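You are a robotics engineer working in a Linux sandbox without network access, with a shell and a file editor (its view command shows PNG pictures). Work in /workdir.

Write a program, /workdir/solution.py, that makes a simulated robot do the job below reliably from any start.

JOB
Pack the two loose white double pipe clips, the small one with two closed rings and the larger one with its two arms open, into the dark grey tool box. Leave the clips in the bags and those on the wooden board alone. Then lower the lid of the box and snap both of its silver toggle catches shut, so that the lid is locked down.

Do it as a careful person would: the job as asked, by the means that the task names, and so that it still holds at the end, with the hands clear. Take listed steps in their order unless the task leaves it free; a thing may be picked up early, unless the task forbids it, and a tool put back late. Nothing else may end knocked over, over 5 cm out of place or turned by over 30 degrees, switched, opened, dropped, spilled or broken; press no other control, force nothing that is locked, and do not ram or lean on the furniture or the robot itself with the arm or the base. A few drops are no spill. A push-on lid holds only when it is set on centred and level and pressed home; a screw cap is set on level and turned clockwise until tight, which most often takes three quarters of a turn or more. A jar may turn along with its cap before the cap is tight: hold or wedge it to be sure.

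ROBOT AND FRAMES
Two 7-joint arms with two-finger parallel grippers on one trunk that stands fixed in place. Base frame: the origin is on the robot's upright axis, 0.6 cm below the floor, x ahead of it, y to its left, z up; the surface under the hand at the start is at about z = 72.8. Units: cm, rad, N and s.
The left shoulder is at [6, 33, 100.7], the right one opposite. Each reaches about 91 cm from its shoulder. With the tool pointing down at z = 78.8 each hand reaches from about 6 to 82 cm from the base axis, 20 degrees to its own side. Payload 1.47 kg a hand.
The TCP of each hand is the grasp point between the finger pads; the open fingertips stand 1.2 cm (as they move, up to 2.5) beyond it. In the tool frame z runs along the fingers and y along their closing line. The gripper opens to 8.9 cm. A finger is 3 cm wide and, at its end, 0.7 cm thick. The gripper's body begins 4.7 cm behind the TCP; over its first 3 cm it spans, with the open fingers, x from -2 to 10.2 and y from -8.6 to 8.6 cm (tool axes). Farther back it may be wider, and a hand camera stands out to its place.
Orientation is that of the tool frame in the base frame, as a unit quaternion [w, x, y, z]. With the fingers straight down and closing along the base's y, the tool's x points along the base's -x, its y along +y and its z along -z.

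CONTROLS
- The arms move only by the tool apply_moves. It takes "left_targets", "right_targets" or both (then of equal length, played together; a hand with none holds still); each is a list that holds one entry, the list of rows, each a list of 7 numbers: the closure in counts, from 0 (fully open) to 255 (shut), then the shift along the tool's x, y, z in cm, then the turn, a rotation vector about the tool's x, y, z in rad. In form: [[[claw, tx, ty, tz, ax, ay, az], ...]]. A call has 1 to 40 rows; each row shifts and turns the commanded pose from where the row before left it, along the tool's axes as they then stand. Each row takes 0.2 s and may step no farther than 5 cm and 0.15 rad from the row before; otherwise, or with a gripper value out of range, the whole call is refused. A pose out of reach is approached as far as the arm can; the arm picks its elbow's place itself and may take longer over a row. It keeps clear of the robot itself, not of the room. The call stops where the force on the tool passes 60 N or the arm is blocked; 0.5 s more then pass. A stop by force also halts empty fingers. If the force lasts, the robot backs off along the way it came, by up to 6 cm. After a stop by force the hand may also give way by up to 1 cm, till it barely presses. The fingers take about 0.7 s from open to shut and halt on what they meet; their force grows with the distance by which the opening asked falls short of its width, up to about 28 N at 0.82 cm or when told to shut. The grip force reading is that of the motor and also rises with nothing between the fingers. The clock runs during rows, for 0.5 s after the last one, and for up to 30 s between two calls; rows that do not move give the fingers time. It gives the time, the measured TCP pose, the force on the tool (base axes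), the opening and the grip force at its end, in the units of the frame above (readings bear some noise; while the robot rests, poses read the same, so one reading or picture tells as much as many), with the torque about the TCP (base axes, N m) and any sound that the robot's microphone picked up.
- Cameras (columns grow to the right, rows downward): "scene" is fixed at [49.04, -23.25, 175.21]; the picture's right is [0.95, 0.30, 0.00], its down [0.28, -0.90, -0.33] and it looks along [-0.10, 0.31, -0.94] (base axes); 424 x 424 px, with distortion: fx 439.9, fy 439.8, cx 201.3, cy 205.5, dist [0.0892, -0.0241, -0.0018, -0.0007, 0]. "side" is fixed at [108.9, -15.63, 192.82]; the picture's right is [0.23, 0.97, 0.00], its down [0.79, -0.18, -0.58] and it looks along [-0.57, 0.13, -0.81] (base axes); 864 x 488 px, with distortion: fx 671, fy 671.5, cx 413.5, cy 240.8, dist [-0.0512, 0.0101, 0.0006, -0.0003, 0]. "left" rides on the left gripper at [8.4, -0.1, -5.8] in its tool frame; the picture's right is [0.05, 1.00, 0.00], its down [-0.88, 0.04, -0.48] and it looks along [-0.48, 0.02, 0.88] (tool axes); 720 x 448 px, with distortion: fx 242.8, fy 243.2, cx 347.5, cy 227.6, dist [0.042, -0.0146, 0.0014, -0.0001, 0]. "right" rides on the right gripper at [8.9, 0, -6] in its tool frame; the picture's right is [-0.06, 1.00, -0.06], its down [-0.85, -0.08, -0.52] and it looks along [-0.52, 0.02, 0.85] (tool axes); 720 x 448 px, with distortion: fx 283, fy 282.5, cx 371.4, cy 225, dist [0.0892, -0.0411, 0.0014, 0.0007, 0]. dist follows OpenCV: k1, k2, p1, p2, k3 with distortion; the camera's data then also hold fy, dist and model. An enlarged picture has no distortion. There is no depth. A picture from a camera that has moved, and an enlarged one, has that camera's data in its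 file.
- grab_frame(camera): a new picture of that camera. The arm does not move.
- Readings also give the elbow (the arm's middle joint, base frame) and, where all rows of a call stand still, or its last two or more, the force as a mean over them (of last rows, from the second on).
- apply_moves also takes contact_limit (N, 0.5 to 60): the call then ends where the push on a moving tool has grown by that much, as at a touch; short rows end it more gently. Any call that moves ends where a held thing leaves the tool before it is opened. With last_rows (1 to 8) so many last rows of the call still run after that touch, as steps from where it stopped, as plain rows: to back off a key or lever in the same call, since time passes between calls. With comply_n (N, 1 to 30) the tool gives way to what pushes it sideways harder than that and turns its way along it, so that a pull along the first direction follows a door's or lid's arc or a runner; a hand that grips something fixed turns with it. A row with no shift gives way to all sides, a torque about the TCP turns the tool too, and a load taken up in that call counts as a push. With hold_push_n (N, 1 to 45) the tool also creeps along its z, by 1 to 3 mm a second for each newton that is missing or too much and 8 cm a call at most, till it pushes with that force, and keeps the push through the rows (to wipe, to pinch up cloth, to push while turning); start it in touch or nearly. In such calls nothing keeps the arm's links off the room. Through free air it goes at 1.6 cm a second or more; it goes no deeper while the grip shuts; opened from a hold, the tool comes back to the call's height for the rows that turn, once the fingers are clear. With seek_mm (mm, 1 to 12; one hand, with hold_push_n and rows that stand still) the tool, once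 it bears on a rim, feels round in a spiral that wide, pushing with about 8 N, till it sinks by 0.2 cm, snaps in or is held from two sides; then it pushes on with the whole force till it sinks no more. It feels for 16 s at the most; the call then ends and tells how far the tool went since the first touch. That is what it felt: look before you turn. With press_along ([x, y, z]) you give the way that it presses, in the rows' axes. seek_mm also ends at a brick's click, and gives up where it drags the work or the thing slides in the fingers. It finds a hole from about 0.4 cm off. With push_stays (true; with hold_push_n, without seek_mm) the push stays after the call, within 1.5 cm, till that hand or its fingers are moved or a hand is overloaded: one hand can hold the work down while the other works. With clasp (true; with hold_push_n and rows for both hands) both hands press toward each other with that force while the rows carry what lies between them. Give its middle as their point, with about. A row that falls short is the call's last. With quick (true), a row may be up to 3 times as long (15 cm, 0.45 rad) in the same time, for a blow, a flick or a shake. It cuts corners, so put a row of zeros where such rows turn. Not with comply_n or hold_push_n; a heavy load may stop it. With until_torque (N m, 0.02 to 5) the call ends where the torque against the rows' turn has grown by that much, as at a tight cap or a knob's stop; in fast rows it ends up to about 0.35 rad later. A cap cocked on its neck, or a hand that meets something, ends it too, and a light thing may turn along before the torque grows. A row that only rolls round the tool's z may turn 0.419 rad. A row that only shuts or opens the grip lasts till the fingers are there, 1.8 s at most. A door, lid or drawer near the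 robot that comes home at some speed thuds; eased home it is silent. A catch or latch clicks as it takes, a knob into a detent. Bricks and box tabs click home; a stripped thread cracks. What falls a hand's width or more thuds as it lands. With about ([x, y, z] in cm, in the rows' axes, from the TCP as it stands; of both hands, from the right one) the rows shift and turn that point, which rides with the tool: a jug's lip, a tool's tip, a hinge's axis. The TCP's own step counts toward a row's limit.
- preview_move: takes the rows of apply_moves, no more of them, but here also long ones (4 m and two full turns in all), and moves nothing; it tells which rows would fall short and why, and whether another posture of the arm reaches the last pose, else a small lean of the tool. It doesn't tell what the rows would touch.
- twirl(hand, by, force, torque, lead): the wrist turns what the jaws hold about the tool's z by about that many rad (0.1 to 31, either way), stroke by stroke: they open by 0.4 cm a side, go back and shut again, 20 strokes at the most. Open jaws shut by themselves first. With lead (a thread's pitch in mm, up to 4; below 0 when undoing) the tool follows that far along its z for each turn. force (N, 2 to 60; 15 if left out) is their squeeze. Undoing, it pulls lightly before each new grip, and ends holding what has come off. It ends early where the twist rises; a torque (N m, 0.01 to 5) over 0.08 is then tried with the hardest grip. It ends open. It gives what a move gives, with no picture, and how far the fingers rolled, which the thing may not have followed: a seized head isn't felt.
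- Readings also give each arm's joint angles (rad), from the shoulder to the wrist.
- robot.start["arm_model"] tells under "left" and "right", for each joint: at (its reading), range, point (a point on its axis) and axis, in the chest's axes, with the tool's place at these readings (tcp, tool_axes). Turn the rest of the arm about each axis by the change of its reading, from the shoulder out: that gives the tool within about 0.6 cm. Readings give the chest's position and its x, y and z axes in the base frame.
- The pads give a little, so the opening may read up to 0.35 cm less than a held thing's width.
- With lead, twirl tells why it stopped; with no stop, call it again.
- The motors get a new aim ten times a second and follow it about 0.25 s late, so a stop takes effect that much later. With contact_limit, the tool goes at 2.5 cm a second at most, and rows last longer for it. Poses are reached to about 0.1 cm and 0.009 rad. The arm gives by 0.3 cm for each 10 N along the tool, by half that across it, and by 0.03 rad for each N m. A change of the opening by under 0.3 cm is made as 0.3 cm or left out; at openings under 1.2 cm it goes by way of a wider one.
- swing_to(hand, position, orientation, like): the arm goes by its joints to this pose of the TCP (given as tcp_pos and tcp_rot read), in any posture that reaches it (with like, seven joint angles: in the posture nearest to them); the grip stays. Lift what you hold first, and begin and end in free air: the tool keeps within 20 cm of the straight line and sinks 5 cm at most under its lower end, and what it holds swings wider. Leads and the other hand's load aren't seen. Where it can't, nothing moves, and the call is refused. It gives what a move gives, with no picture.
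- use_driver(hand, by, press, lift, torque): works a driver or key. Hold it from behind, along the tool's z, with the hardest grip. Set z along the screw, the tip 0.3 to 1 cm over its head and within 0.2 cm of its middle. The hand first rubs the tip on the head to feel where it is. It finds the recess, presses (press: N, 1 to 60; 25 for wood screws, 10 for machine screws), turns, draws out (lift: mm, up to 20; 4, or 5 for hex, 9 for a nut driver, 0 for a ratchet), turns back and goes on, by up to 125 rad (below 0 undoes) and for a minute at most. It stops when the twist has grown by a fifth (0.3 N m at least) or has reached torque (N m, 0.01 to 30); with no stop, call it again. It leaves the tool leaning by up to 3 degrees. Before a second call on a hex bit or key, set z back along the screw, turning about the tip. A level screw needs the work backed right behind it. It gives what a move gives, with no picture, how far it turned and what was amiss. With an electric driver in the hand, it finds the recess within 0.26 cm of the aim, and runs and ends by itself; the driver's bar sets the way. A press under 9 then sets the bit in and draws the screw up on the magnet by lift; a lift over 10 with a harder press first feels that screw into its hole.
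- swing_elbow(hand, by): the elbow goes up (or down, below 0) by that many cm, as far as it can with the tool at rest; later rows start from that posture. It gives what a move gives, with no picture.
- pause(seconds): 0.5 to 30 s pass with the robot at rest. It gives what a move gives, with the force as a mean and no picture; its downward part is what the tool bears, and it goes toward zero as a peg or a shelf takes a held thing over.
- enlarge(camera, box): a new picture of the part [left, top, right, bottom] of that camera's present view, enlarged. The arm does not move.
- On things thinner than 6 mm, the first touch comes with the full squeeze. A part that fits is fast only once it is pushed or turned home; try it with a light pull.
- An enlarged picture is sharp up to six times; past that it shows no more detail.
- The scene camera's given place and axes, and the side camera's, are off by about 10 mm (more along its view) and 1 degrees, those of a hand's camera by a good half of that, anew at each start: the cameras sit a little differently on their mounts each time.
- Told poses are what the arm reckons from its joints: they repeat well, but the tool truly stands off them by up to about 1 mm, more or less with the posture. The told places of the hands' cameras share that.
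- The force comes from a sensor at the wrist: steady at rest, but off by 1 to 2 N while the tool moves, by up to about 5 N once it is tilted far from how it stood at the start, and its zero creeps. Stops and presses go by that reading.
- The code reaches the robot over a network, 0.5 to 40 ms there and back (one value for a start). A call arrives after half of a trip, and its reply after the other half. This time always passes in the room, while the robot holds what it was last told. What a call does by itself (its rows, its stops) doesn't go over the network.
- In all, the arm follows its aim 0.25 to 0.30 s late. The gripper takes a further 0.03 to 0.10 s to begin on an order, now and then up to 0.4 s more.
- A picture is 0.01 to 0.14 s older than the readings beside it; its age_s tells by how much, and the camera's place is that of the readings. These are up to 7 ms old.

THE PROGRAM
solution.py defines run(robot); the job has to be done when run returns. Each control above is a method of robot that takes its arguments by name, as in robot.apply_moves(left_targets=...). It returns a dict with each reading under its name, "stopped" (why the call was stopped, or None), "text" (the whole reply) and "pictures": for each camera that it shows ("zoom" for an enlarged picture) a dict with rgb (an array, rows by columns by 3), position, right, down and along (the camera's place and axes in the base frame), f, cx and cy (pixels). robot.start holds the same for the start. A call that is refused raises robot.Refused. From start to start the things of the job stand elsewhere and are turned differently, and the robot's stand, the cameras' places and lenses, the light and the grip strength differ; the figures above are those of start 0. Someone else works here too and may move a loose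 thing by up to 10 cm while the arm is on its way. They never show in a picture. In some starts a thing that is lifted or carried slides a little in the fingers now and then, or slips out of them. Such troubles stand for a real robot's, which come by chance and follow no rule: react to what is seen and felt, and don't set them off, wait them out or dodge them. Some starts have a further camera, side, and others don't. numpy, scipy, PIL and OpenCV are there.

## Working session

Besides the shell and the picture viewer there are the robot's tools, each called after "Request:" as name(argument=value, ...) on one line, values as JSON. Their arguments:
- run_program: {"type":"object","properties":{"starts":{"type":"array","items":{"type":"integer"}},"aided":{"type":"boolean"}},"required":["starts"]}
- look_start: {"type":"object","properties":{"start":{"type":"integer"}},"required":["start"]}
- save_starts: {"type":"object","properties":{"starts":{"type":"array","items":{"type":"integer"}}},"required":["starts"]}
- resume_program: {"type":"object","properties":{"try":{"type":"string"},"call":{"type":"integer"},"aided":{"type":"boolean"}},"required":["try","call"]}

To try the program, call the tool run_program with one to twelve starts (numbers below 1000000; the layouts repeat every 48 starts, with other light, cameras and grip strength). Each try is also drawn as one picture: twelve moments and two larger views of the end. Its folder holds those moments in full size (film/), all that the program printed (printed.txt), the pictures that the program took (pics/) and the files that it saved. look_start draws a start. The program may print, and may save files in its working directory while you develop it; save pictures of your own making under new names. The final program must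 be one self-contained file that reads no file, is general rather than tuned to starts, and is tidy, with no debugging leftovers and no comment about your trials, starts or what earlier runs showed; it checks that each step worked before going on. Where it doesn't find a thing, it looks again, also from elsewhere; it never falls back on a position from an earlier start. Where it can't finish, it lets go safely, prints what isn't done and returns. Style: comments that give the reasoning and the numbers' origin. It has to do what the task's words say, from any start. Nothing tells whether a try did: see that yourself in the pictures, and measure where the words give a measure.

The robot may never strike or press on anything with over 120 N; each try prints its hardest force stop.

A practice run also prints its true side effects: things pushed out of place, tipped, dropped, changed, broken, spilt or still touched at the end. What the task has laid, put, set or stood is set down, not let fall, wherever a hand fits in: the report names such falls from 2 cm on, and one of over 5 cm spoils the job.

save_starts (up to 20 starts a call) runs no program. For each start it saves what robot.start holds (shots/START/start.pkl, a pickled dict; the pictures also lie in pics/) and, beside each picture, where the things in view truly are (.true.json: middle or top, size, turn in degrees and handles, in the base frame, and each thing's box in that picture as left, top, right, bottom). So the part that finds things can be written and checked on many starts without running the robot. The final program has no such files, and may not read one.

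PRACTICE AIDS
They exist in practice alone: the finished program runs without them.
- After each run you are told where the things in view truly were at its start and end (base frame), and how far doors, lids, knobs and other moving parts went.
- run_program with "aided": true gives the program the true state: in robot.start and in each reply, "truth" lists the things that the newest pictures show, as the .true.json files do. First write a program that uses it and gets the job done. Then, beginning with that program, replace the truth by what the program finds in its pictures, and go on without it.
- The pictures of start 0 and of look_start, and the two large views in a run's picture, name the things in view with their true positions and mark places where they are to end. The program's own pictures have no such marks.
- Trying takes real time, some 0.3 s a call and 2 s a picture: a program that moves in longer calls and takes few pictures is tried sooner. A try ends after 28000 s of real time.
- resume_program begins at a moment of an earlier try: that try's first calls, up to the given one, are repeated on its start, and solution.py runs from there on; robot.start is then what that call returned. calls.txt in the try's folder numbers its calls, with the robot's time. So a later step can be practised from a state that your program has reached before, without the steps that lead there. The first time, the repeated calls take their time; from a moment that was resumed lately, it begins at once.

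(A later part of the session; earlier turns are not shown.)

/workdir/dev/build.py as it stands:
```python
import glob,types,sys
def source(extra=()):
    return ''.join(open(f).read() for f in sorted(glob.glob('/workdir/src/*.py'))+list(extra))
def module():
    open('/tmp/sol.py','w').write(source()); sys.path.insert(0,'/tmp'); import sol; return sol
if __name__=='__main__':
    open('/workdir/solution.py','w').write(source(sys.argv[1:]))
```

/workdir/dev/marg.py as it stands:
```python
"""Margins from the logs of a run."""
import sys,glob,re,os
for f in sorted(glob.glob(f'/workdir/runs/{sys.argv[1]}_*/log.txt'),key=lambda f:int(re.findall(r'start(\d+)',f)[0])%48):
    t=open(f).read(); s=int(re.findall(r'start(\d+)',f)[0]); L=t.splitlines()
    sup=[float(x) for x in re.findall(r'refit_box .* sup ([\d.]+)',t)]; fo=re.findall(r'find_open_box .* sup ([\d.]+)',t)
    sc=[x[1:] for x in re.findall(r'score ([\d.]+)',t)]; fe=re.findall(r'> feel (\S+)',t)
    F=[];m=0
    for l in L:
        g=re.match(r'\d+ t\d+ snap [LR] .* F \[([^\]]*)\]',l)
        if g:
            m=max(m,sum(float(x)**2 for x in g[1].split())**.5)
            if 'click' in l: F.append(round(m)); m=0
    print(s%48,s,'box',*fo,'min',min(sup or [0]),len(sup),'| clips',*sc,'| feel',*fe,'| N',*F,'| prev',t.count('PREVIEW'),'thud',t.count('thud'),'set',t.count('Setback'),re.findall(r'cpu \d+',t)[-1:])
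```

Request:
run_program(starts=[158195,159972,161749,163526,165303,167080,168857,170634,172411,174188,175965,177742])

```text
start 158195: the program ran to its end; ended at 248 s after 155 calls; force stops 0; side effects: none; picture: runs/041_start158195/film.png
truly, at the start (base frame, cm): small double pipe clip middle [62.2, -33.2, 79.7], turned 60.0 degrees; tool box top [65.6, 12.2, 79.4], turned -90.0 degrees; large double pipe clip middle [53.3, -24.3, 79.8], turned 84.0 degrees; tool box lid middle [84.6, 12.3, 102.2], turned to 105.0 degrees (shut 0.0, open 105.0); left tool box catch middle [50.8, 24.6, 88.6], turned to 80.0 degrees (shut 0.0, open 80.0); right tool box catch middle [51.0, -0.5, 88.6], turned to 80.0 degrees (shut 0.0, open 80.0)
truly, at the end (base frame, cm): small double pipe clip middle [63.3, 1.7, 80.1], turned 120.0 degrees; tool box top [65.7, 12.3, 79.4], turned -90.0 degrees; large double pipe clip middle [63.2, 12.1, 80.2], turned 30.0 degrees; tool box lid middle [65.2, 12.3, 95.4], turned to -0.0 degrees (shut 0.0, open 105.0); left tool box catch middle [53.1, 24.8, 91.4], turned to 0.0 degrees (shut 0.0, open 80.0); right tool box catch middle [53.3, -0.3, 91.4], turned to 0.0 degrees (shut 0.0, open 80.0)
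truly, parts that move: tool box lid turns from 0 (shut) to 105 (open) degrees: 105 at the start, -0 to 105 on the way, -0 at the end; left tool box catch turns from 0 (shut) to 80 (open) degrees: 80 at the start, -0 to 80 on the way, 0 at the end; right tool box catch turns from 0 (shut) to 80 (open) degrees: 80 at the start, -0 to 80 on the way, 0 at the end; small loose clip left lid turns from 0 (shut) to 150 (open) degrees: -0 at the start, -0 to -0 on the way, -0 at the end; small loose clip right lid turns from 0 (shut) to 150 (open) degrees: -0 at the start, -0 to -0 on the way, -0 at the end; large loose clip left lid turns from 0 (shut) to 150 (open) degrees: 97 at the start, 97 to 97 on the way, 97 at the end; large clip jaw turns from -5 (shut) to 20 (open) degrees: -5 at the start, -5 to -5 on the way, -5 at the end; large clip jaw turns from -5 (shut) to 20 (open) degrees: -5 at the start, -5 to -5 on the way, -5 at the end
Both clips are in the box, the lid is down and both catches have clicked shut.

start 159972: the program ran to its end; ended at 286 s after 179 calls; force stops 0; side effects: none; picture: runs/041_start159972/film.png
truly, at the start (base frame, cm): small double pipe clip middle [53.2, -30.6, 73.0], turned 1.0 degrees; tool box top [61.0, 14.2, 72.6], turned -84.0 degrees; large double pipe clip middle [57.8, -18.5, 73.0], turned 176.0 degrees; tool box lid middle [77.3, 15.9, 92.5], turned to 105.0 degrees (shut 0.0, open 105.0); left tool box catch middle [47.4, 23.4, 80.9], turned to 80.0 degrees (shut 0.0, open 80.0); right tool box catch middle [49.6, 2.3, 80.9], turned to 80.0 degrees (shut 0.0, open 80.0)
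truly, at the end (base frame, cm): small double pipe clip middle [63.2, 3.4, 73.3], turned 97.0 degrees; tool box top [61.5, 14.4, 72.6], turned -83.0 degrees; large double pipe clip middle [57.7, 14.2, 73.4], turned -174.0 degrees; tool box lid middle [61.0, 14.3, 86.9], turned to -0.0 degrees (shut 0.0, open 105.0); left tool box catch middle [49.7, 23.7, 83.4], turned to 0.0 degrees (shut 0.0, open 80.0); right tool box catch middle [52.1, 2.6, 83.4], turned to 0.0 degrees (shut 0.0, open 80.0)
truly, parts that move: tool box lid turns from 0 (shut) to 105 (open) degrees: 105 at the start, -0 to 105 on the way, -0 at the end; left tool box catch turns from 0 (shut) to 80 (open) degrees: 80 at the start, 0 to 80 on the way, 0 at the end; right tool box catch turns from 0 (shut) to 80 (open) degrees: 80 at the start, 0 to 80 on the way, 0 at the end; small clip jaw turns from -5 (shut) to 20 (open) degrees: -5 at the start, -5 to -5 on the way, -5 at the end; small loose clip left lid turns from 0 (shut) to 150 (open) degrees: -0 at the start, -0 to -0 on the way, -0 at the end; small loose clip right lid turns from 0 (shut) to 150 (open) degrees: -0 at the start, -0 to -0 on the way, -0 at the end; large loose clip right lid turns from 0 (shut) to 150 (open) degrees: 70 at the start, 70 to 70 on the way, 70 at the end; large clip jaw turns from -5 (shut) to 20 (open) degrees: -5 at the start, -5 to -5 on the way, -5 at the end
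Both clips are in the box, the lid is down and both catches have clicked shut.

start 161749: the program ran to its end; ended at 235 s after 141 calls; force stops 0; side effects: none; picture: runs/041_start161749/film.png
truly, at the start (base frame, cm): small double pipe clip middle [44.7, -28.2, 79.6], turned 125.0 degrees; tool box top [54.9, 10.3, 79.3], turned -88.0 degrees; large double pipe clip middle [45.5, -19.8, 79.7], turned 89.0 degrees; tool box lid middle [73.7, 11.1, 102.5], turned to 105.0 degrees (shut 0.0, open 105.0); left tool box catch middle [39.9, 21.8, 89.2], turned to 80.0 degrees (shut 0.0, open 80.0); right tool box catch middle [40.9, -2.4, 89.2], turned to 80.0 degrees (shut 0.0, open 80.0)
truly, at the end (base frame, cm): small double pipe clip middle [55.8, -0.4, 80.0], turned 63.0 degrees; tool box top [54.8, 10.3, 79.3], turned -87.0 degrees; large double pipe clip middle [52.4, 10.5, 80.1], turned 153.0 degrees; tool box lid middle [54.3, 10.3, 96.4], turned to -0.0 degrees (shut 0.0, open 105.0); left tool box catch middle [42.1, 21.8, 92.2], turned to 0.0 degrees (shut 0.0, open 80.0); right tool box catch middle [43.3, -2.4, 92.2], turned to 0.0 degrees (shut 0.0, open 80.0)
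truly, parts that move: tool box lid turns from 0 (shut) to 105 (open) degrees: 105 at the start, -0 to 105 on the way, -0 at the end; left tool box catch turns from 0 (shut) to 80 (open) degrees: 80 at the start, 0 to 80 on the way, 0 at the end; right tool box catch turns from 0 (shut) to 80 (open) degrees: 80 at the start, -0 to 80 on the way, 0 at the end; small loose clip right lid turns from 0 (shut) to 150 (open) degrees: -0 at the start, -0 to -0 on the way, -0 at the end; small clip jaw turns from -5 (shut) to 20 (open) degrees: -5 at the start, -5 to -5 on the way, -5 at the end; small loose clip left lid turns from 0 (shut) to 150 (open) degrees: -0 at the start, -0 to -0 on the way, -0 at the end; small clip jaw turns from -5 (shut) to 20 (open) degrees: -5 at the start, -5 to -5 on the way, -5 at the end; large loose clip left lid turns from 0 (shut) to 150 (open) degrees: 97 at the start, 97 to 97 on the way, 97 at the end
Both clips are in the box, the lid is down and both catches have clicked shut.

start 163526: the program ran to its end; ended at 264 s after 158 calls; force stops 0; side effects: none; picture: runs/041_start163526/film.png
truly, at the start (base frame, cm): small double pipe clip middle [60.3, -12.3, 82.2], turned 127.0 degrees; tool box top [59.8, 21.9, 81.8], turned -85.0 degrees; large double pipe clip middle [51.5, -17.1, 82.2], turned 168.0 degrees; tool box lid middle [78.9, 23.6, 105.7], turned to 105.0 degrees (shut 0.0, open 105.0); left tool box catch middle [44.0, 32.8, 92.2], turned to 80.0 degrees (shut 0.0, open 80.0); right tool box catch middle [46.3, 8.3, 92.2], turned to 80.0 degrees (shut 0.0, open 80.0)
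truly, at the end (base frame, cm): small double pipe clip middle [61.3, 11.2, 82.6], turned 65.0 degrees; tool box top [59.8, 22.3, 81.8], turned -85.0 degrees; large double pipe clip middle [60.4, 19.7, 82.7], turned -25.0 degrees; tool box lid middle [59.3, 22.3, 99.7], turned to -0.0 degrees (shut 0.0, open 105.0); left tool box catch middle [46.4, 33.4, 95.2], turned to 0.0 degrees (shut 0.0, open 80.0); right tool box catch middle [48.7, 8.9, 95.2], turned to 0.0 degrees (shut 0.0, open 80.0)
truly, parts that move: tool box lid turns from 0 (shut) to 105 (open) degrees: 105 at the start, -0 to 105 on the way, -0 at the end; left tool box catch turns from 0 (shut) to 80 (open) degrees: 80 at the start, 0 to 80 on the way, 0 at the end; right tool box catch turns from 0 (shut) to 80 (open) degrees: 80 at the start, 0 to 80 on the way, 0 at the end; small loose clip right lid turns from 0 (shut) to 150 (open) degrees: -0 at the start, -0 to -0 on the way, -0 at the end; large loose clip left lid turns from 0 (shut) to 150 (open) degrees: 97 at the start, 97 to 97 on the way, 97 at the end; large clip jaw turns from -5 (shut) to 20 (open) degrees: -5 at the start, -5 to -5 on the way, -5 at the end; small loose clip left lid turns from 0 (shut) to 150 (open) degrees: -0 at the start, -0 to -0 on the way, -0 at the end; small clip jaw turns from -5 (shut) to 20 (open) degrees: -5 at the start, -5 to -5 on the way, -5 at the end
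Both clips are in the box, the lid is down and both catches have clicked shut.

start 165303: the program ran to its end; ended at 304 s after 152 calls; force stops 0; side effects: none; picture: runs/041_start165303/film.png
truly, at the start (base frame, cm): small double pipe clip middle [40.5, -44.5, 82.3], turned 24.0 degrees; tool box top [49.3, 0.4, 82.0], turned 111.0 degrees; large double pipe clip middle [54.3, -32.7, 82.4], turned 38.0 degrees; tool box lid middle [32.5, -6.0, 104.1], turned to 105.0 degrees (shut 0.0, open 105.0); left tool box catch middle [66.5, -5.5, 91.3], turned to 80.0 degrees (shut 0.0, open 80.0); right tool box catch middle [58.1, 16.3, 91.3], turned to 80.0 degrees (shut 0.0, open 80.0)
truly, at the end (base frame, cm): small double pipe clip middle [49.7, -7.2, 82.7], turned 109.0 degrees; tool box top [49.1, 0.5, 82.0], turned 111.0 degrees; large double pipe clip middle [54.4, -13.4, 82.7], turned 140.0 degrees; tool box lid middle [49.6, 0.7, 98.1], turned to -0.0 degrees (shut 0.0, open 105.0); left tool box catch middle [64.2, -6.3, 94.1], turned to 0.0 degrees (shut 0.0, open 80.0); right tool box catch middle [55.9, 15.6, 94.1], turned to 0.0 degrees (shut 0.0, open 80.0)
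truly, parts that move: tool box lid turns from 0 (shut) to 105 (open) degrees: 105 at the start, -0 to 105 on the way, -0 at the end; left tool box catch turns from 0 (shut) to 80 (open) degrees: 80 at the start, -0 to 80 on the way, 0 at the end; right tool box catch turns from 0 (shut) to 80 (open) degrees: 80 at the start, 0 to 80 on the way, 0 at the end; small loose clip right lid turns from 0 (shut) to 150 (open) degrees: -0 at the start, -0 to -0 on the way, -0 at the end; small clip jaw turns from -5 (shut) to 20 (open) degrees: -5 at the start, -5 to -5 on the way, -5 at the end; large loose clip left lid turns from 0 (shut) to 150 (open) degrees: 97 at the start, 87.5 to 97 on the way, 87.5 at the end; small loose clip left lid turns from 0 (shut) to 150 (open) degrees: -0 at the start, -0 to -0 on the way, -0 at the end; small clip jaw turns from -5 (shut) to 20 (open) degrees: -5 at the start, -5 to -5 on the way, -5 at the end
Both clips are in the box, the lid is down and both catches have clicked shut.

start 167080: the program ran to its end; ended at 243 s after 153 calls; force stops 0; side effects: none; picture: runs/041_start167080/film.png
truly, at the start (base frame, cm): small double pipe clip middle [49.0, -24.7, 71.9], turned -177.0 degrees; tool box top [53.0, 8.2, 71.6], turned -102.0 degrees; large double pipe clip middle [54.4, -33.4, 72.0], turned -58.0 degrees; tool box lid middle [68.7, 4.8, 91.7], turned to 105.0 degrees (shut 0.0, open 105.0); left tool box catch middle [43.1, 20.9, 80.4], turned to 80.0 degrees (shut 0.0, open 80.0); right tool box catch middle [38.7, 0.8, 80.4], turned to 80.0 degrees (shut 0.0, open 80.0)
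truly, at the end (base frame, cm): small double pipe clip middle [51.0, 0.1, 72.3], turned -132.0 degrees; tool box top [52.9, 8.1, 71.6], turned -102.0 degrees; large double pipe clip middle [53.4, 10.2, 72.3], turned -72.0 degrees; tool box lid middle [52.5, 8.2, 86.8], turned to -0.0 degrees (shut 0.0, open 105.0); left tool box catch middle [45.0, 20.3, 83.0], turned to 0.0 degrees (shut 0.0, open 80.0); right tool box catch middle [40.7, 0.2, 83.0], turned to 0.0 degrees (shut 0.0, open 80.0)
truly, parts that move: tool box lid turns from 0 (shut) to 105 (open) degrees: 105 at the start, -0 to 105 on the way, -0 at the end; left tool box catch turns from 0 (shut) to 80 (open) degrees: 80 at the start, 0 to 80 on the way, 0 at the end; right tool box catch turns from 0 (shut) to 80 (open) degrees: 80 at the start, -0 to 80 on the way, 0 at the end; small loose clip right lid turns from 0 (shut) to 150 (open) degrees: -0 at the start, -0 to -0 on the way, -0 at the end; small loose clip left lid turns from 0 (shut) to 150 (open) degrees: -0 at the start, -0 to -0 on the way, -0 at the end; large loose clip left lid turns from 0 (shut) to 150 (open) degrees: 97 at the start, 97 to 97 on the way, 97 at the end; large clip jaw turns from -5 (shut) to 20 (open) degrees: -5 at the start, -5 to -5 on the way, -5 at the end; large clip jaw turns from -5 (shut) to 20 (open) degrees: -5 at the start, -5 to -5 on the way, -5 at the end
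Both clips are in the box, the lid is down and both catches have clicked shut.

start 168857: the program ran to its end; ended at 246 s after 148 calls; force stops 0; side effects: none; picture: runs/041_start168857/film.png
truly, at the start (base frame, cm): small double pipe clip middle [54.7, -22.1, 72.8], turned 170.0 degrees; tool box top [56.9, 11.9, 72.5], turned -86.0 degrees; large double pipe clip middle [50.1, -13.2, 72.9], turned -16.0 degrees; tool box lid middle [73.3, 13.0, 92.6], turned to 105.0 degrees (shut 0.0, open 105.0); left tool box catch middle [43.7, 21.7, 80.9], turned to 80.0 degrees (shut 0.0, open 80.0); right tool box catch middle [45.0, 0.5, 80.9], turned to 80.0 degrees (shut 0.0, open 80.0)
truly, at the end (base frame, cm): small double pipe clip middle [57.9, 2.7, 73.2], turned 65.0 degrees; tool box top [56.8, 11.8, 72.5], turned -86.0 degrees; large double pipe clip middle [53.0, 13.8, 73.2], turned 64.0 degrees; tool box lid middle [56.4, 11.7, 87.1], turned to -0.0 degrees (shut 0.0, open 105.0); left tool box catch middle [45.4, 21.6, 83.5], turned to 0.0 degrees (shut 0.0, open 80.0); right tool box catch middle [47.1, 0.3, 83.5], turned to 0.0 degrees (shut 0.0, open 80.0)
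truly, parts that move: tool box lid turns from 0 (shut) to 105 (open) degrees: 105 at the start, -0 to 105 on the way, -0 at the end; left tool box catch turns from 0 (shut) to 80 (open) degrees: 80 at the start, 0 to 80 on the way, 0 at the end; right tool box catch turns from 0 (shut) to 80 (open) degrees: 80 at the start, 0 to 80 on the way, 0 at the end; large loose clip left lid turns from 0 (shut) to 150 (open) degrees: 97 at the start, 97 to 97 on the way, 97 at the end; large clip jaw turns from -5 (shut) to 20 (open) degrees: -5 at the start, -5 to -5 on the way, -5 at the end; large clip jaw turns from -5 (shut) to 20 (open) degrees: -5 at the start, -5 to -5 on the way, -5 at the end; small loose clip right lid turns from 0 (shut) to 150 (open) degrees: -0 at the start, -0 to -0 on the way, -0 at the end; small loose clip left lid turns from 0 (shut) to 150 (open) degrees: -0 at the start, -0 to -0 on the way, -0 at the end
Both clips are in the box, the lid is down and both catches have clicked shut.

start 170634: the program ran to its end; ended at 247 s after 146 calls; force stops 0; side effects: none; picture: runs/041_start170634/film.png
truly, at the start (base frame, cm): small double pipe clip middle [50.3, -20.0, 81.4], turned -150.0 degrees; tool box top [53.8, 17.9, 81.1], turned -88.0 degrees; large double pipe clip middle [49.7, -10.7, 81.5], turned -102.0 degrees; tool box lid middle [72.8, 18.7, 103.9], turned to 105.0 degrees (shut 0.0, open 105.0); left tool box catch middle [38.6, 29.8, 90.3], turned to 80.0 degrees (shut 0.0, open 80.0); right tool box catch middle [39.7, 4.7, 90.3], turned to 80.0 degrees (shut 0.0, open 80.0)
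truly, at the end (base frame, cm): small double pipe clip middle [51.2, 6.5, 81.8], turned -57.0 degrees; tool box top [54.0, 17.8, 81.1], turned -87.0 degrees; large double pipe clip middle [56.8, 15.4, 81.9], turned -147.0 degrees; tool box lid middle [53.5, 17.8, 97.1], turned to -0.0 degrees (shut 0.0, open 105.0); left tool box catch middle [40.9, 29.7, 93.1], turned to 0.0 degrees (shut 0.0, open 80.0); right tool box catch middle [42.0, 4.7, 93.1], turned to 0.0 degrees (shut 0.0, open 80.0)
truly, parts that move: tool box lid turns from 0 (shut) to 105 (open) degrees: 105 at the start, -0 to 105 on the way, -0 at the end; left tool box catch turns from 0 (shut) to 80 (open) degrees: 80 at the start, 0 to 80 on the way, 0 at the end; right tool box catch turns from 0 (shut) to 80 (open) degrees: 80 at the start, 0 to 80 on the way, 0 at the end; large clip jaw turns from -5 (shut) to 20 (open) degrees: -5 at the start, -5 to -3.1 on the way, -3.1 at the end; large loose clip left lid turns from 0 (shut) to 150 (open) degrees: 97 at the start, 97 to 97 on the way, 97 at the end; large clip jaw turns from -5 (shut) to 20 (open) degrees: -5 at the start, -5 to -5 on the way, -5 at the end; small clip jaw turns from -5 (shut) to 20 (open) degrees: -5 at the start, -5 to -5 on the way, -5 at the end; small loose clip right lid turns from 0 (shut) to 150 (open) degrees: -0 at the start, -0 to -0 on the way, -0 at the end
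Both clips are in the box, the lid is down and both catches have clicked shut.

start 172411: the program ran to its end; ended at 237 s after 143 calls; force stops 0; side effects: none; picture: runs/041_start172411/film.png
truly, at the start (base frame, cm): small double pipe clip middle [43.9, -14.0, 71.7], turned -64.0 degrees; tool box top [51.3, 16.4, 71.4], turned -72.0 degrees; large double pipe clip middle [53.5, -25.6, 71.7], turned 179.0 degrees; tool box lid middle [66.4, 21.2, 91.2], turned to 105.0 degrees (shut 0.0, open 105.0); left tool box catch middle [36.6, 22.4, 80.1], turned to 80.0 degrees (shut 0.0, open 80.0); right tool box catch middle [42.8, 3.1, 80.1], turned to 80.0 degrees (shut 0.0, open 80.0)
truly, at the end (base frame, cm): small double pipe clip middle [53.6, 10.3, 72.1], turned 107.0 degrees; tool box top [51.4, 16.5, 71.4], turned -73.0 degrees; large double pipe clip middle [50.3, 20.5, 72.1], turned 137.0 degrees; tool box lid middle [51.0, 16.4, 86.4], turned to -0.0 degrees (shut 0.0, open 105.0); left tool box catch middle [38.8, 23.2, 82.7], turned to 0.0 degrees (shut 0.0, open 80.0); right tool box catch middle [44.7, 3.9, 82.7], turned to 0.0 degrees (shut 0.0, open 80.0)
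truly, parts that move: tool box lid turns from 0 (shut) to 105 (open) degrees: 105 at the start, -0 to 105 on the way, -0 at the end; left tool box catch turns from 0 (shut) to 80 (open) degrees: 80 at the start, 0 to 80 on the way, 0 at the end; right tool box catch turns from 0 (shut) to 80 (open) degrees: 80 at the start, 0 to 80 on the way, 0 at the end; small clip jaw turns from -5 (shut) to 20 (open) degrees: -5 at the start, -5 to -5 on the way, -5 at the end; small loose clip right lid turns from 0 (shut) to 150 (open) degrees: -0 at the start, -0 to -0 on the way, -0 at the end; small loose clip left lid turns from 0 (shut) to 150 (open) degrees: -0 at the start, -0 to -0 on the way, -0 at the end; small clip jaw turns from -5 (shut) to 20 (open) degrees: -5 at the start, -5 to -5 on the way, -5 at the end; large loose clip right lid turns from 0 (shut) to 150 (open) degrees: 70 at the start, 70 to 70 on the way, 70 at the end
Both clips are in the box, the lid is down and both catches have clicked shut.

start 174188: the program ran to its end; ended at 249 s after 155 calls; force stops 0; side effects: none; picture: runs/041_start174188/film.png
truly, at the start (base frame, cm): small double pipe clip middle [38.4, -36.5, 74.1], turned 89.0 degrees; tool box top [53.7, 0.3, 73.9], turned -87.0 degrees; large double pipe clip middle [39.4, -24.5, 74.2], turned -36.0 degrees; tool box lid middle [70.6, 1.0, 95.5], turned to 105.0 degrees (shut 0.0, open 105.0); left tool box catch middle [40.2, 10.4, 83.6], turned to 80.0 degrees (shut 0.0, open 80.0); right tool box catch middle [41.1, -11.0, 83.6], turned to 80.0 degrees (shut 0.0, open 80.0)
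truly, at the end (base frame, cm): small double pipe clip middle [54.5, -8.7, 74.5], turned 63.0 degrees; tool box top [53.7, 0.2, 73.9], turned -87.0 degrees; large double pipe clip middle [53.6, 2.6, 74.6], turned 93.0 degrees; tool box lid middle [53.3, 0.2, 90.6], turned to -0.0 degrees (shut 0.0, open 105.0); left tool box catch middle [42.5, 10.4, 86.5], turned to 0.0 degrees (shut 0.0, open 80.0); right tool box catch middle [43.6, -11.0, 86.5], turned to 0.0 degrees (shut 0.0, open 80.0)
truly, parts that move: tool box lid turns from 0 (shut) to 105 (open) degrees: 105 at the start, -0 to 105 on the way, -0 at the end; left tool box catch turns from 0 (shut) to 80 (open) degrees: 80 at the start, 0 to 80 on the way, 0 at the end; right tool box catch turns from 0 (shut) to 80 (open) degrees: 80 at the start, 0 to 80 on the way, 0 at the end; small loose clip left lid turns from 0 (shut) to 150 (open) degrees: -0 at the start, -0 to -0 on the way, -0 at the end; small loose clip right lid turns from 0 (shut) to 150 (open) degrees: -0 at the start, -0 to -0 on the way, -0 at the end; large loose clip right lid turns from 0 (shut) to 150 (open) degrees: 70 at the start, 70 to 70 on the way, 70 at the end; large loose clip left lid turns from 0 (shut) to 150 (open) degrees: 97 at the start, 97 to 97 on the way, 97 at the end; large push-fit coupler collet slides from 0 (shut) to 1 (open) mm: -0 at the start, -0 to -0 on the way, -0 at the end
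Both clips are in the box, the lid is down and both catches have clicked shut.

start 175965: the program ran to its end; ended at 244 s after 142 calls; force stops 0; side effects: none; picture: runs/041_start175965/film.png
truly, at the start (base frame, cm): small double pipe clip middle [47.2, -23.3, 72.9], turned 56.0 degrees; tool box top [58.8, 6.8, 72.6], turned -83.0 degrees; large double pipe clip middle [49.6, -32.7, 72.9], turned 167.0 degrees; tool box lid middle [75.7, 8.8, 93.3], turned to 105.0 degrees (shut 0.0, open 105.0); left tool box catch middle [44.5, 16.2, 81.2], turned to 80.0 degrees (shut 0.0, open 80.0); right tool box catch middle [47.2, -5.8, 81.2], turned to 80.0 degrees (shut 0.0, open 80.0)
truly, at the end (base frame, cm): small double pipe clip middle [59.8, -2.3, 73.2], turned -113.0 degrees; tool box top [58.8, 6.7, 72.6], turned -83.0 degrees; large double pipe clip middle [58.5, 9.2, 73.3], turned -82.0 degrees; tool box lid middle [58.3, 6.7, 87.6], turned to -0.0 degrees (shut 0.0, open 105.0); left tool box catch middle [46.5, 16.3, 83.9], turned to 0.0 degrees (shut 0.0, open 80.0); right tool box catch middle [49.2, -5.6, 83.9], turned to 0.0 degrees (shut 0.0, open 80.0)
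truly, parts that move: tool box lid turns from 0 (shut) to 105 (open) degrees: 105 at the start, -0 to 105 on the way, -0 at the end; left tool box catch turns from 0 (shut) to 80 (open) degrees: 80 at the start, -0 to 80 on the way, 0 at the end; right tool box catch turns from 0 (shut) to 80 (open) degrees: 80 at the start, 0 to 80 on the way, 0 at the end; small loose clip left lid turns from 0 (shut) to 150 (open) degrees: -0 at the start, -0 to -0 on the way, -0 at the end; small clip jaw turns from -5 (shut) to 20 (open) degrees: -5 at the start, -5 to -5 on the way, -5 at the end; small loose clip right lid turns from 0 (shut) to 150 (open) degrees: -0 at the start, -0 to -0 on the way, -0 at the end; large loose clip right lid turns from 0 (shut) to 150 (open) degrees: 70 at the start, 70 to 70 on the way, 70 at the end; large loose clip left lid turns from 0 (shut) to 150 (open) degrees: 97 at the start, 97 to 97 on the way, 97 at the end
Both clips are in the box, the lid is down and both catches have clicked shut.

start 177742: the program ran to its end; ended at 240 s after 146 calls; force stops 0; side effects: none; picture: runs/041_start177742/film.png
truly, at the start (base frame, cm): small double pipe clip middle [43.0, -28.5, 75.3], turned -176.0 degrees; tool box top [60.3, 6.5, 74.9], turned -81.0 degrees; large double pipe clip middle [58.0, -33.0, 75.3], turned 69.0 degrees; tool box lid middle [77.1, 9.0, 96.4], turned to 105.0 degrees (shut 0.0, open 105.0); left tool box catch middle [45.8, 15.1, 84.6], turned to 80.0 degrees (shut 0.0, open 80.0); right tool box catch middle [49.0, -6.1, 84.6], turned to 80.0 degrees (shut 0.0, open 80.0)
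truly, at the end (base frame, cm): small double pipe clip middle [61.3, -1.9, 75.7], turned -113.0 degrees; tool box top [60.1, 6.6, 74.9], turned -82.0 degrees; large double pipe clip middle [59.9, 8.9, 75.7], turned -82.0 degrees; tool box lid middle [59.7, 6.6, 91.5], turned to -0.0 degrees (shut 0.0, open 105.0); left tool box catch middle [47.9, 15.7, 87.4], turned to 0.0 degrees (shut 0.0, open 80.0); right tool box catch middle [51.1, -5.5, 87.4], turned to 0.0 degrees (shut 0.0, open 80.0)
truly, parts that move: tool box lid turns from 0 (shut) to 105 (open) degrees: 105 at the start, -0 to 105 on the way, -0 at the end; left tool box catch turns from 0 (shut) to 80 (open) degrees: 80 at the start, 0 to 80 on the way, 0 at the end; right tool box catch turns from 0 (shut) to 80 (open) degrees: 80 at the start, 0 to 80 on the way, 0 at the end; small loose clip right lid turns from 0 (shut) to 150 (open) degrees: -0 at the start, -0 to -0 on the way, -0 at the end; small loose clip left lid turns from 0 (shut) to 150 (open) degrees: -0 at the start, -0 to -0 on the way, -0 at the end; large loose clip left lid turns from 0 (shut) to 150 (open) degrees: 97 at the start, 97 to 97 on the way, 97 at the end; large clip jaw turns from -5 (shut) to 20 (open) degrees: -5 at the start, -5 to -5 on the way, -5 at the end; large loose clip right lid turns from 0 (shut) to 150 (open) degrees: 70 at the start, 70 to 70 on the way, 70 at the end
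Both clips are in the box, the lid is down and both catches have clicked shut.
```

```bash
cd /workdir && python3 dev/marg.py 041; python3 dev/build.py; cat src/10_motion.py
```

```text
35 158195 box 0.80 min 0.68 8 | clips .90 .89 .90 .93 .90 .92 | feel 0.17 -0.09 0.01 0.04 0.07 0.06 | N 12 10 | prev 0 thud 0 set 0 ['cpu 25']
36 159972 box 0.84 min 0.67 9 | clips .88 .83 .90 .96 .90 .92 | feel -0.32 -0.11 0.04 -0.07 0.08 0.06 | N 17 18 | prev 0 thud 0 set 0 ['cpu 28']
37 161749 box 0.79 min 0.69 7 | clips .92 .89 .88 .95 .87 .91 | feel -0.27 0.02 0.04 0.01 0.11 -0.02 | N 11 4 | prev 0 thud 0 set 0 ['cpu 27']
38 163526 box 0.82 min 0.73 8 | clips .88 .87 .92 .94 .89 .92 | feel -0.33 -0.24 0.02 -0.33 0.13 0.15 | N 13 12 | prev 0 thud 0 set 0 ['cpu 27']
39 165303 box 0.83 min 0.81 7 | clips .86 .84 .93 .95 .90 .90 | feel 0.22 -0.59 -0.03 -0.39 -0.18 -0.13 | N 11 16 | prev 0 thud 0 set 0 ['cpu 86']
40 167080 box 0.80 min 0.74 7 | clips .89 .86 .86 .93 .82 .90 | feel -0.17 -0.09 -0.02 -0.02 0.25 0.22 | N 5 5 | prev 6 thud 0 set 0 ['cpu 28']
41 168857 box 0.82 min 0.67 7 | clips .93 .91 .92 .95 .84 .92 | feel 0.27 -0.09 -0.01 -0.05 0.1 0.09 | N 10 9 | prev 0 thud 0 set 0 ['cpu 26']
42 170634 box 0.91 min 0.85 7 | clips .91 .88 .87 .91 .78 .90 | feel -0.51 -0.01 -0.0 0.01 0.05 0.0 | N 15 8 | prev 0 thud 0 set 0 ['cpu 30']
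43 172411 box 0.82 min 0.77 7 | clips .91 .90 .88 .94 .89 .91 | feel 0.34 -0.09 0.0 -0.05 -0.03 -0.04 | N 5 6 | prev 0 thud 0 set 0 ['cpu 27']
44 174188 box 0.82 min 0.87 7 | clips .88 .85 .88 .93 .91 .90 | feel 0.45 0.06 0.02 0.02 -0.03 -0.05 | N 21 21 | prev 0 thud 0 set 0 ['cpu 27']
45 175965 box 0.81 min 0.68 7 | clips .89 .87 .89 .94 .91 .85 | feel 0.01 -0.11 -0.03 -0.02 0.4 0.3 | N 7 8 | prev 0 thud 0 set 0 ['cpu 27']
46 177742 box 0.84 min 0.68 7 | clips .80 .63 .87 .94 .89 .89 | feel -0.02 -0.01 0.01 -0.07 0.51 0.48 | N 10 8 | prev 0 thud 0 set 0 ['cpu 27']
"""Pack the two loose pipe clips into the tool box, lower its lid and snap both catches shut.

1. The hands' cameras picture the table from several places. Matching spots give the cameras' errors and the table's
   height, and an edge model gives the box's place, size and lid angle.
2. Each clip is found by its outline, taken after the fingertips have felt the table, and laid on the box's floor.
3. A hand clamps one end of the lid and brings it down along its arc. The box slides at under 3 N, so every motion
   that touches it follows its hinges.
4. For each catch, one hand presses the lid down, which also pins the box, while the other pushes the lever home.

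Every step is checked by sight, force, finger opening or sound, and is begun anew with a fresh look if it failed.
Units are cm, rad and N, and places are in the base frame unless said otherwise.
"""
import itertools

import cv2
import numpy as np
from scipy.optimize import least_squares

UP = np.array([0.0, 0.0, 1.0])


class Setback(Exception):
    """A step did not work out; the caller may look again and retry."""


# --------------------------------------------------------------------------- geometry
# A pose is (position, rotation matrix with the tool's axes as columns).
# A block is (middle, axes as columns, half sizes). A ball is a row [x, y, z, radius].

def unit(v):
    return np.asarray(v, float) / np.linalg.norm(v)


def heading(angle):
    return np.array([np.cos(angle), np.sin(angle), 0.0])


def bearing(v):
    return np.arctan2(v[1], v[0])


def turn(vector):
    return cv2.Rodrigues(np.asarray(vector, float))[0]


def turn_vector(matrix):
    return cv2.Rodrigues(np.ascontiguousarray(matrix))[0].ravel()


def frame(z, x):
    """Tool axes with the fingers along z and the camera's side as near to x as can be."""
    z = unit(z)
    x = unit(x - np.dot(x, z) * z)
    return np.column_stack([x, np.cross(z, x), z])


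def shifted(pose, by):
    return pose[0] + by, pose[1]


def backed(pose, distance):
    return shifted(pose, -distance * pose[1][:, 2])


def line(*poses, step=4.0):
    """Poses along straight legs, one per row and without the first; a row may go 5 cm and 0.15 rad."""
    path = []
    for (p0, R0), (p1, R1) in zip(poses, poses[1:]):
        vector = turn_vector(R0.T @ R1)
        rows = int(max(np.linalg.norm(p1 - p0) / step, np.linalg.norm(vector) / 0.14)) + 1
        path += [(p0 + (p1 - p0) * t, R0 @ turn(vector * t)) for t in np.arange(1, rows + 1) / rows]
    return path


def nearest(path, pose):
    return int(np.argmin([np.linalg.norm(p - pose[0]) for p, _ in path]))


def block(origin, axes, *spans):
    """The block that covers a (from, to) span along each of the axes, counted from the origin."""
    spans = np.array(spans, float)
    return origin + axes @ spans.mean(axis=1), axes, np.abs(spans[:, 1] - spans[:, 0]) / 2


def placed(balls, pose):
    """Balls given in the tool's frame, in the base frame."""
    return np.column_stack([balls[:, :3] @ pose[1].T + pose[0], balls[:, 3]])


def gap_to_blocks(balls, blocks):
    if not blocks:
        return np.inf
    middles, axes, halves = (np.array(part) for part in zip(*blocks))
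    out = np.abs((balls[None, :, :3] - middles[:, None]) @ axes) - halves[:, None]
    distance = np.linalg.norm(np.maximum(out, 0), axis=2) + np.minimum(out.max(axis=2), 0)
    return (distance - balls[:, 3]).min()


def gap_between(balls, others):
    distance = np.linalg.norm(balls[:, None, :3] - others[None, :, :3], axis=2)
    return (distance - balls[:, 3:] - others[:, 3]).min()


# --------------------------------------------------------------------------- the robot's shape
FULL_OPENING = 8.9
WRIST_TO_TCP = 24.7     # along the tool's z, from the arm model
WRIST_REACH = 73.0      # from the shoulder, likewise
# The plate that carries both arms, and the mast between them, measured in the side camera's picture.
TRUNK = [block(np.zeros(3), np.eye(3), (-14, 17), (-46, 46), (60, 75)),
         block(np.zeros(3), np.eye(3), (-14, -7), (-3, 3), (60, 220))]


def fingertip(opening):
    """How far the fingertips stand beyond the TCP: they swing forward as the linkage shuts."""
    return float(np.interp(opening, [2.2, 4.4, 6.7, FULL_OPENING], [2.5, 2.35, 1.95, 1.2]))


def hand_balls(pose, opening):
    """The fingers and the rest of the hand as two sets of balls, measured from pictures of its profile."""
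    tip, pad = fingertip(opening), opening / 2
    knuckle = np.interp(opening, [0, FULL_OPENING], [4.6, 7.9])
    knuckle_z = -np.interp(opening, [0, 4.4, FULL_OPENING], [3.9, 4.8, 6.7])
    fingers, body = [], [(0, 0, -16.5, 4.2), (9.4, 0, -7.2, 2.3), (5.8, 0, -10, 1.0)]
    for side in (-1, 1):
        fingers += [(x, side * (pad + 0.35), tip - 0.4, 0.4) for x in (-1.15, 0, 1.15)]
        fingers += [(x, side * (pad + 0.6), tip - back, 0.6) for x in (-0.95, 0.95) for back in (1.9, 3.2)]
        body += [(x, side * (pad + 1.0), tip - 4.7, 0.9) for x in (-0.7, 0.7)]
        body += [(0, side * knuckle, knuckle_z, 0.9),
                 (0, side * (pad + 1 + knuckle) / 2, (tip - 4.7 + knuckle_z) / 2, 1.0)]
        body += [(x, side * y, -5.8, 1.4) for x in (-1.3, 1.3) for y in (1.3, 3.9)]
        body += [(x, side * 2.8, -8.5, 2.4) for x in (-0.7, 0.7)]
        body += [(0, side * 1.5, -12, 3.6), (0, side * 4.2, -16.5, 1.2)]
        body += [(-4.3, side * 0.6, z, 1.5) for z in (-9.3, -10.9)]
    return placed(np.array(fingers), pose), placed(np.array(body), pose)


class Chain:
    """Kinematics of one arm, from robot.start["arm_model"]."""
    THIRD_FIXED = np.array([1, 1, 0, 1, 1, 1, 1])    # joint 3 says how far the elbow is swung outward, on either arm

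    def __init__(self, start, hand):
        model = start["arm_model"][hand]
        axes, origin = np.array(start["chest axes"], float), np.array(start["chest position"], float)
        self.zero = np.array(model["at"])
        self.points = np.array(model["point"]) @ axes + origin
        self.axes = np.array([unit(axis) for axis in np.array(model["axis"]) @ axes])
        self.tool = np.array(model["tcp"]) @ axes + origin, turn(turn_vector((np.array(model["tool_axes"]) @ axes).T))
        self.shoulder = self.points[0]
        # Plans stay 0.1 rad inside each range. The elbow also keeps off full stretch (0.4 rad by the
        # model), and neither it nor the wrist folds so far that the arm would meet itself.
        low, high = np.array(model["range"]).T
        self.low = np.maximum(low + 0.1, [-9, -1.7, -9, 0.6, -9, -9, -9])
        self.high = np.minimum(high - 0.1, [9, 1.7, 9, 2.85, 9, 2.5, 9])

    def forward(self, q):
        """The tool's pose, and a point and the axis of each joint."""
        R, t = np.eye(3), np.zeros(3)
        points, axes = np.empty((7, 3)), np.empty((7, 3))
        for i, change in enumerate(q - self.zero):
            points[i], axes[i] = R @ self.points[i] + t, R @ self.axes[i]
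            R = R @ turn(self.axes[i] * change)
            t = points[i] - R @ self.points[i]
        return (R @ self.tool[0] + t, R @ self.tool[1]), points, axes

    def track(self, q, pose, free=1.0, rounds=12):
        """The joints after the least motion from q to the pose, as the controller does it; None if out of reach."""
        for _ in range(rounds):
            (p, R), points, axes = self.forward(q)
            error = np.r_[(pose[0] - p) / 30, turn_vector(pose[1] @ R.T)]    # 30 cm weigh as much as 1 rad
            if np.linalg.norm(error) < 2e-3:
                return q
            J = np.vstack([np.cross(axes, p - points).T / 30, axes.T]) * free
            change = J.T @ np.linalg.solve(J @ J.T + 5e-4 * np.eye(6), error)
            q = q + change * min(1.0, 0.3 / np.abs(change).max())
        return None

    def folded(self, angle):
        """A posture with the hand high up and drawn in, pointing down, at this bearing from the shoulder."""
        return np.array([angle * np.sign(self.axes[0, 2]), -0.7, 0, 1.55, 0, 2.0, 0])

    def elbow_up(self, pose):
        """The posture for a pose with the elbow straight above the arm (joint 3 at zero), or None."""
        p, R = pose
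        wrist = p - WRIST_TO_TCP * R[:, 2] - self.shoulder
        if np.linalg.norm(wrist) > WRIST_REACH:
            return None
        q = self.folded(bearing(wrist)) + [0, 0.7, 0, 0.2, 0, -0.8, 0]
        p0, R0 = self.forward(q)[0]
        # Tilt and roll are blended in apart, so that the last joint takes the short way from its middle.
        tilt = np.cross(R0[:, 2], R[:, 2])
        tilt *= np.arccos(np.clip(R0[:, 2] @ R[:, 2], -1, 1)) / max(np.linalg.norm(tilt), 1e-9)
        roll = turn_vector((turn(tilt) @ R0).T @ R)
        for t in (0.25, 0.5, 0.75, 1.0):
            q = self.track(q, (p0 + (p - p0) * t, turn(tilt * t) @ R0 @ turn(roll * t)),
                           free=self.THIRD_FIXED, rounds=20)
            if q is None:
                return None
        q[6] = (q[6] + np.pi) % (2 * np.pi) - np.pi
        return q if self.slack(q) > 0 else None

    def swivelled(self, q, angle):
        """The postures in which the elbow swings round the resting tool until joint 3 is at the angle, or None."""
        pose, postures = self.forward(q)[0], []
        for third in np.linspace(q[2], angle, int(abs(angle - q[2]) / 0.35) + 2)[1:]:
            q = self.track(np.r_[q[:2], third, q[3:]], pose, free=self.THIRD_FIXED, rounds=20)
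            if q is None or self.slack(q) < 0:
                return None
            postures.append(q)
        return postures

    def slack(self, q):
        return min((q - self.low).min(), (self.high - q).min())

    def balls(self, q):
        """Column with upper arm, and forearm with wrist. The links bulge sideways at elbow and wrist."""
        (p, R), points, axes = self.forward(q)
        shoulder, elbow, wrist = points[1], points[3], points[5]
        along = axes[4] * np.sign(axes[4] @ (wrist - elbow))
        upper = [[*(shoulder - UP * drop), 7.0] for drop in (10, 20)]
        upper += [[*(shoulder + (elbow - shoulder) * t), 8.5] for t in (0, 0.33, 0.67, 1)]
        fore = [[*(wrist - along * back), 5.5] for back in (18, 24, 30)]
        fore += [[*(wrist - along * back + axes[5] * side), 4.8] for back in (0, 6, 12) for side in (-4, 4)]
        fore += [[*(p - R[:, 2] * back), 4.8] for back in (21, 25.5)]
        return np.array(upper), np.array(fore)


class Leg:
    """A stretch of a planned move: its poses, the opening meanwhile, and what to keep how far off."""

    def __init__(self, path, opening, blocks, margin, touched=(), swivel=0.0):
        self.path, self.opening, self.margin = path, opening, margin
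        self.blocks = list(blocks)
        self.touched = list(touched)    # blocks that the fingers, but nothing else, may touch
        self.swivel = swivel    # if not zero, the elbow is first swung out to this angle of joint 3


def poses_of(legs):
    return [pose for leg in legs for pose in leg.path]


class Arm:
    """Moves one arm, and plans its moves beforehand, because the controller does not keep off the room."""

    def __init__(self, robot, hand, readings):
        self.robot, self.hand = robot, hand
        self.readings = readings    # shared by both arms, as each call reports on both
        self.chain = Chain(robot.start, hand)
        self.pose = self.measured    # the pose from which the next rows count
        self.asked = FULL_OPENING
        self.grasp = None    # how it holds a clip, if it does
        self.other = None
        self.spacing = 2.7    # from the other arm; it grows if the controller's guard still steps in
        self.heard = ""
        self.chance = np.random.default_rng(0)

    @property
    def measured(self):
        w, *v = self.readings[self.hand + "_tcp_rot"]
        sine = max(np.linalg.norm(v), 1e-9)
        return (np.array(self.readings[self.hand + "_tcp_pos"], float),
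                turn(np.array(v) / sine * 2 * np.arctan2(sine, w)))

    @property
    def joints(self):
        return np.array(self.readings[self.hand + "_joint angles"], float)

    @property
    def opening(self):
        return self.readings[self.hand + "_opening"]

    @property
    def force(self):
        return np.array(self.readings[self.hand + "_force"], float)

    def balls(self):
        return np.vstack([*self.chain.balls(self.joints), *hand_balls(self.measured, self.opening)])

    # ---- moving

    def rows(self, path, openings):
        return [[int(round(255 * np.clip(1 - opening / FULL_OPENING, 0, 1))),
                 *(R0.T @ (p1 - p0)).tolist(), *turn_vector(R0.T @ R1).tolist()]
                for (p0, R0), (p1, R1), opening in zip([self.pose] + path, path, openings)]

    def follow(self, path, openings=None, **options):
        """Play the poses, one per row. Returns why the move was stopped, or None."""
        if openings is None:
            openings = [self.asked] * len(path)
        rows, stopped = self.rows(path, openings), None
        while rows and not stopped:
            reply = self.robot.apply_moves(**{self.hand + "_targets": [rows[:40]]}, **options)
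            self.readings.update(reply)
            self.heard += str(reply.get("heard") or "")
            stopped, rows = reply["stopped"], rows[40:]
        self.asked = openings[-1]
        if stopped and "other arm" in stopped:
            self.spacing = self.other.spacing = self.spacing + 1
        # Counting on from the measured place keeps errors from adding up. The rows' axes are the commanded ones,
        # unless the hand is turned off them by more than its 0.01 rad of play.
        p, R = self.measured
        self.pose = p, R if stopped or not self.is_at((p, path[-1][1]), 0.13) else path[-1][1]
        return stopped

    def is_at(self, pose, within):
        """Whether the hand is within so many cm of the pose; a turn counts by its effect 12 cm away."""
        p, R = self.measured
        return max(np.linalg.norm(p - pose[0]), 12 * np.linalg.norm(turn_vector(R.T @ pose[1]))) < within

    def move(self, path, within=0.9, **options):
        """Follow a path that has to be free, and check that the hand got to its end."""
        stopped = self.follow(path, **options)
        if stopped or not self.is_at(path[-1], within):
            raise Setback(f"the {self.hand} hand did not get to its aim ({stopped or 'it fell short'})")

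    def grip(self, opening):
        self.follow([self.pose], [opening])
        return self.opening

    def feel(self, pose, way, careful, slow, limit=4.0):
        """Go along the way through the pose until a touch. Returns how far short of it that came, or None.

        The last cm before it (careful) are watched for a touch. The very last (slow) and 3 cm beyond are crept, as
        a stop acts 0.25 s late. The limit in N lies above the 2 N by which the reading is off while moving.
        """
        first, second, last = (shifted(pose, way * distance) for distance in (-careful, -slow, 3.0))
        if (first[0] - self.pose[0]) @ way > 0.5 and self.follow(line(self.pose, first, step=2.5)):
            return None
        stopped = self.follow(line(self.pose, second, step=0.5) + line(second, last, step=0.12), contact_limit=limit)
        return (pose[0] - self.measured[0]) @ way if stopped and "force" in stopped else None

    def bear_down(self, force):
        """Press down, and keep that up until this hand is moved again.

        Giving way, the arm also pushes outward, so the press leans a little toward its shoulder.
        """
        p, R = self.pose
        way = unit(-UP - 0.1 * heading(bearing(p - self.chain.shoulder)))
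        self.follow([self.pose] * 5, hold_push_n=force, push_stays=True, press_along=(way @ R).tolist())
        if self.force @ UP < force / 2:
            raise Setback(f"the {self.hand} hand could not press down")

    def ease_off(self, pose):
        """Go to a free pose after a push. The first try falls short by as much as the arm had given way."""
        for _ in range(2):
            if not self.is_at(pose, 0.3):
                self.follow(line(self.pose, pose, step=2.0))

    def raise_elbow(self, blocks):
        """Least-motion tracking lets the elbow wander sideways; bring it back up where there is room."""
        best = self.chain.elbow_up(self.pose)
        if best is None:
            return
        sag = self.chain.forward(best)[1][3, 2] - self.chain.forward(self.joints)[1][3, 2]
        postures = [self.joints + (best - self.joints) * t for t in (0.33, 0.67, 1)]
        if sag > 1.5 and all(gap_to_blocks(np.vstack(self.chain.balls(q)), blocks) > 1 for q in postures):
            try:
                self.readings.update(self.robot.swing_elbow(hand=self.hand, by=float(min(sag, 20))))
            except self.robot.Refused:
                pass    # the plans start from the measured posture either way

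    def swing_elbow_out(self, angle):
        """Turn joint 3 to the angle. The arm goes by its joints here, so short steps keep the tool in place."""
        postures = self.chain.swivelled(self.joints, angle)
        if postures is None:
            raise Setback(f"the {self.hand} elbow cannot swing out")
        position, orientation = (self.readings[self.hand + name] for name in ("_tcp_pos", "_tcp_rot"))
        for q in postures:
            reply = self.robot.swing_to(hand=self.hand, position=position, orientation=orientation, like=q.tolist())
            self.readings.update(reply)
            self.pose = self.measured
            if reply["stopped"] or np.abs(self.joints - q).max() > 0.2:
                raise Setback(f"the {self.hand} elbow did not swing out")

    # ---- planning

    def room(self, q, pose, leg, others):
        """The least gap in cm between this arm and anything that it must not touch."""
        upper, fore = self.chain.balls(q)
        fingers, body = hand_balls(pose, leg.opening)
        if self.grasp:
            body = np.vstack([body, placed(self.grasp.load, pose)])
        outer = np.vstack([fore, body, fingers])
        # The controller holds a distance of its own from the robot's parts, about 2 cm.
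        own = min(gap_between(np.vstack([upper, outer]), others) - self.spacing,
                  gap_between(np.vstack([body, fingers]), upper) - 2, gap_to_blocks(outer, TRUNK) - 2)
        return min(gap_to_blocks(np.vstack([upper[3:], fore, body]), leg.blocks + leg.touched),
                   gap_to_blocks(fingers, leg.blocks), own + leg.margin)

    def rehearse(self, q, legs, others, allowed=np.inf):
        """Play the legs on the model. Gives the last posture, or None if they cannot be done.

        A move that begins in a tight place may keep the gap that it has there (allowed) until it is out.
        """
        for leg in legs:
            if leg.swivel:
                pose, postures = self.chain.forward(q)[0], self.chain.swivelled(q, leg.swivel)
                if postures is None or any(self.room(each, pose, leg, others) < leg.margin for each in postures):
                    return None
                q = postures[-1]
            for pose in leg.path:
                before, q = q, self.chain.track(q, pose)
                # A joint that leaps within one row means a singular posture.
                if q is None or np.abs(q - before).max() > 0.5:
                    return None
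                room, slack = self.room(q, pose, leg, others), self.chain.slack(q)
                if room < min(leg.margin, allowed) or slack < min(0, self.chain.slack(before)):
                    return None
                allowed = max(allowed, room - 0.2)
        return q

    def ways(self, goal):
        """Paths from here to the goal: direct, over the top, by way of a drawn-in arm, and last by chance detours."""
        def swing(q0, q1):
            count = int(np.abs(q1 - q0).max() / 0.02) + 2
            return [self.chain.forward(q0 + (q1 - q0) * t)[0] for t in np.linspace(0, 1, count)]

        def thinned(poses):
            kept = [poses[0]]
            for pose, after in zip(poses[1:], poses[2:]):
                if len(line(kept[-1], after)) > 1:
                    kept.append(pose)
            return line(self.pose, *kept[1:], goal)

        top = max(self.pose[0][2], goal[0][2])
        ends = []
        for height in (None, top, top + 8, top + 16, top + 26):
            first, last = (pose if height is None else shifted(pose, UP * (height - pose[0][2]))
                           for pose in (self.pose, goal))
            q0, q1 = self.chain.track(self.joints, first, rounds=30), self.chain.elbow_up(last)
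            if q0 is not None and q1 is not None:
                ends.append((line(self.pose, first), q0, q1, line(last, goal)))
                turning = swing(q0, q1)
                straight = [(p, R) for p, (_, R) in zip(np.linspace(first[0], last[0], len(turning)), turning)]
                for middle in (straight, turning):
                    yield thinned([self.pose] + ends[-1][0] + middle + ends[-1][3])
        for (rise, q0, _, _), (_, _, q1, sink) in itertools.product(ends[::2], repeat=2):
            outward = np.sign(self.chain.shoulder[1])
            for angle in (0.0, 0.6 * outward, -0.6 * outward):
                via = self.chain.folded(angle)
                yield thinned([self.pose] + rise + swing(q0, via) + swing(via, q1) + sink)
        for rise, q0, q1, sink in ends[:1] * 24 + ends[1:] * 4:
            via = (q0 + q1) / 2 + self.chance.normal(0, [0.4, 0.4, 0, 0.4, 0.4, 0.4, 0.4])
            yield thinned([self.pose] + rise + swing(q0, via) + swing(via, q1) + sink)

    def route(self, goal, blocks, then=()):
        """A path to the goal that keeps 1.5 cm off the blocks and leaves a posture fit for the legs after it."""
        arrival, others = Leg([goal], self.opening, blocks, 1.5), self.other.balls()
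        if not self.can_do(goal, [arrival, *then], others):
            return None
        allowed, refusals = self.room(self.joints, self.pose, arrival, others) - 0.2, 0
        for path in self.ways(goal):
            arrived = self.rehearse(self.joints, [Leg(path, self.opening, blocks, 1.5)], others, allowed)
            if arrived is not None and self.rehearse(arrived, then, others) is not None:
                if self.accepts(path, poses_of(then)):
                    return path
                refusals += 1
                if refusals == 3:    # then it is the goal that the controller objects to
                    break
        return None

    def accepts(self, *paths):
        """Whether the controller would follow the paths in full; they are thinned to the 40 rows that it takes."""
        poses = [pose for path in paths for pose in path[::-(len(path) // 20 + 1)][::-1]]
        reply = self.robot.preview_move(**{self.hand + "_targets": [self.rows(poses, [self.asked] * len(poses))]})
        return "fall short" not in reply["text"]

    def can_do(self, begin, legs, others=None):
        """Whether the legs can be done when begun elbow up; by default, with the other arm out of the way."""
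        if others is None:
            others = self.other.balls()[:3]    # its fixed column
        q = self.chain.elbow_up(begin)
        return q is not None and self.rehearse(q, legs, others) is not None

    def may_finish(self, leg):
        """A quick test of the leg's last pose alone."""
        q = self.chain.elbow_up(leg.path[-1])
        postures = q is not None and self.chain.swivelled(q, leg.swivel)
        return bool(postures) and gap_to_blocks(self.chain.balls(postures[-1])[1], leg.blocks) > leg.margin

    def swept(self, begin, legs, only_last=False):
        """The balls that arm and hand fill along legs which they can do."""
        q, balls = self.chain.elbow_up(begin), []
        for leg in legs:
            for pose in leg.path:
                q = self.chain.track(q, pose)
                balls.append(np.vstack([*self.chain.balls(q), *hand_balls(pose, leg.opening)]))
        return balls[-1] if only_last else np.vstack(balls[::6] + balls[-1:])
```

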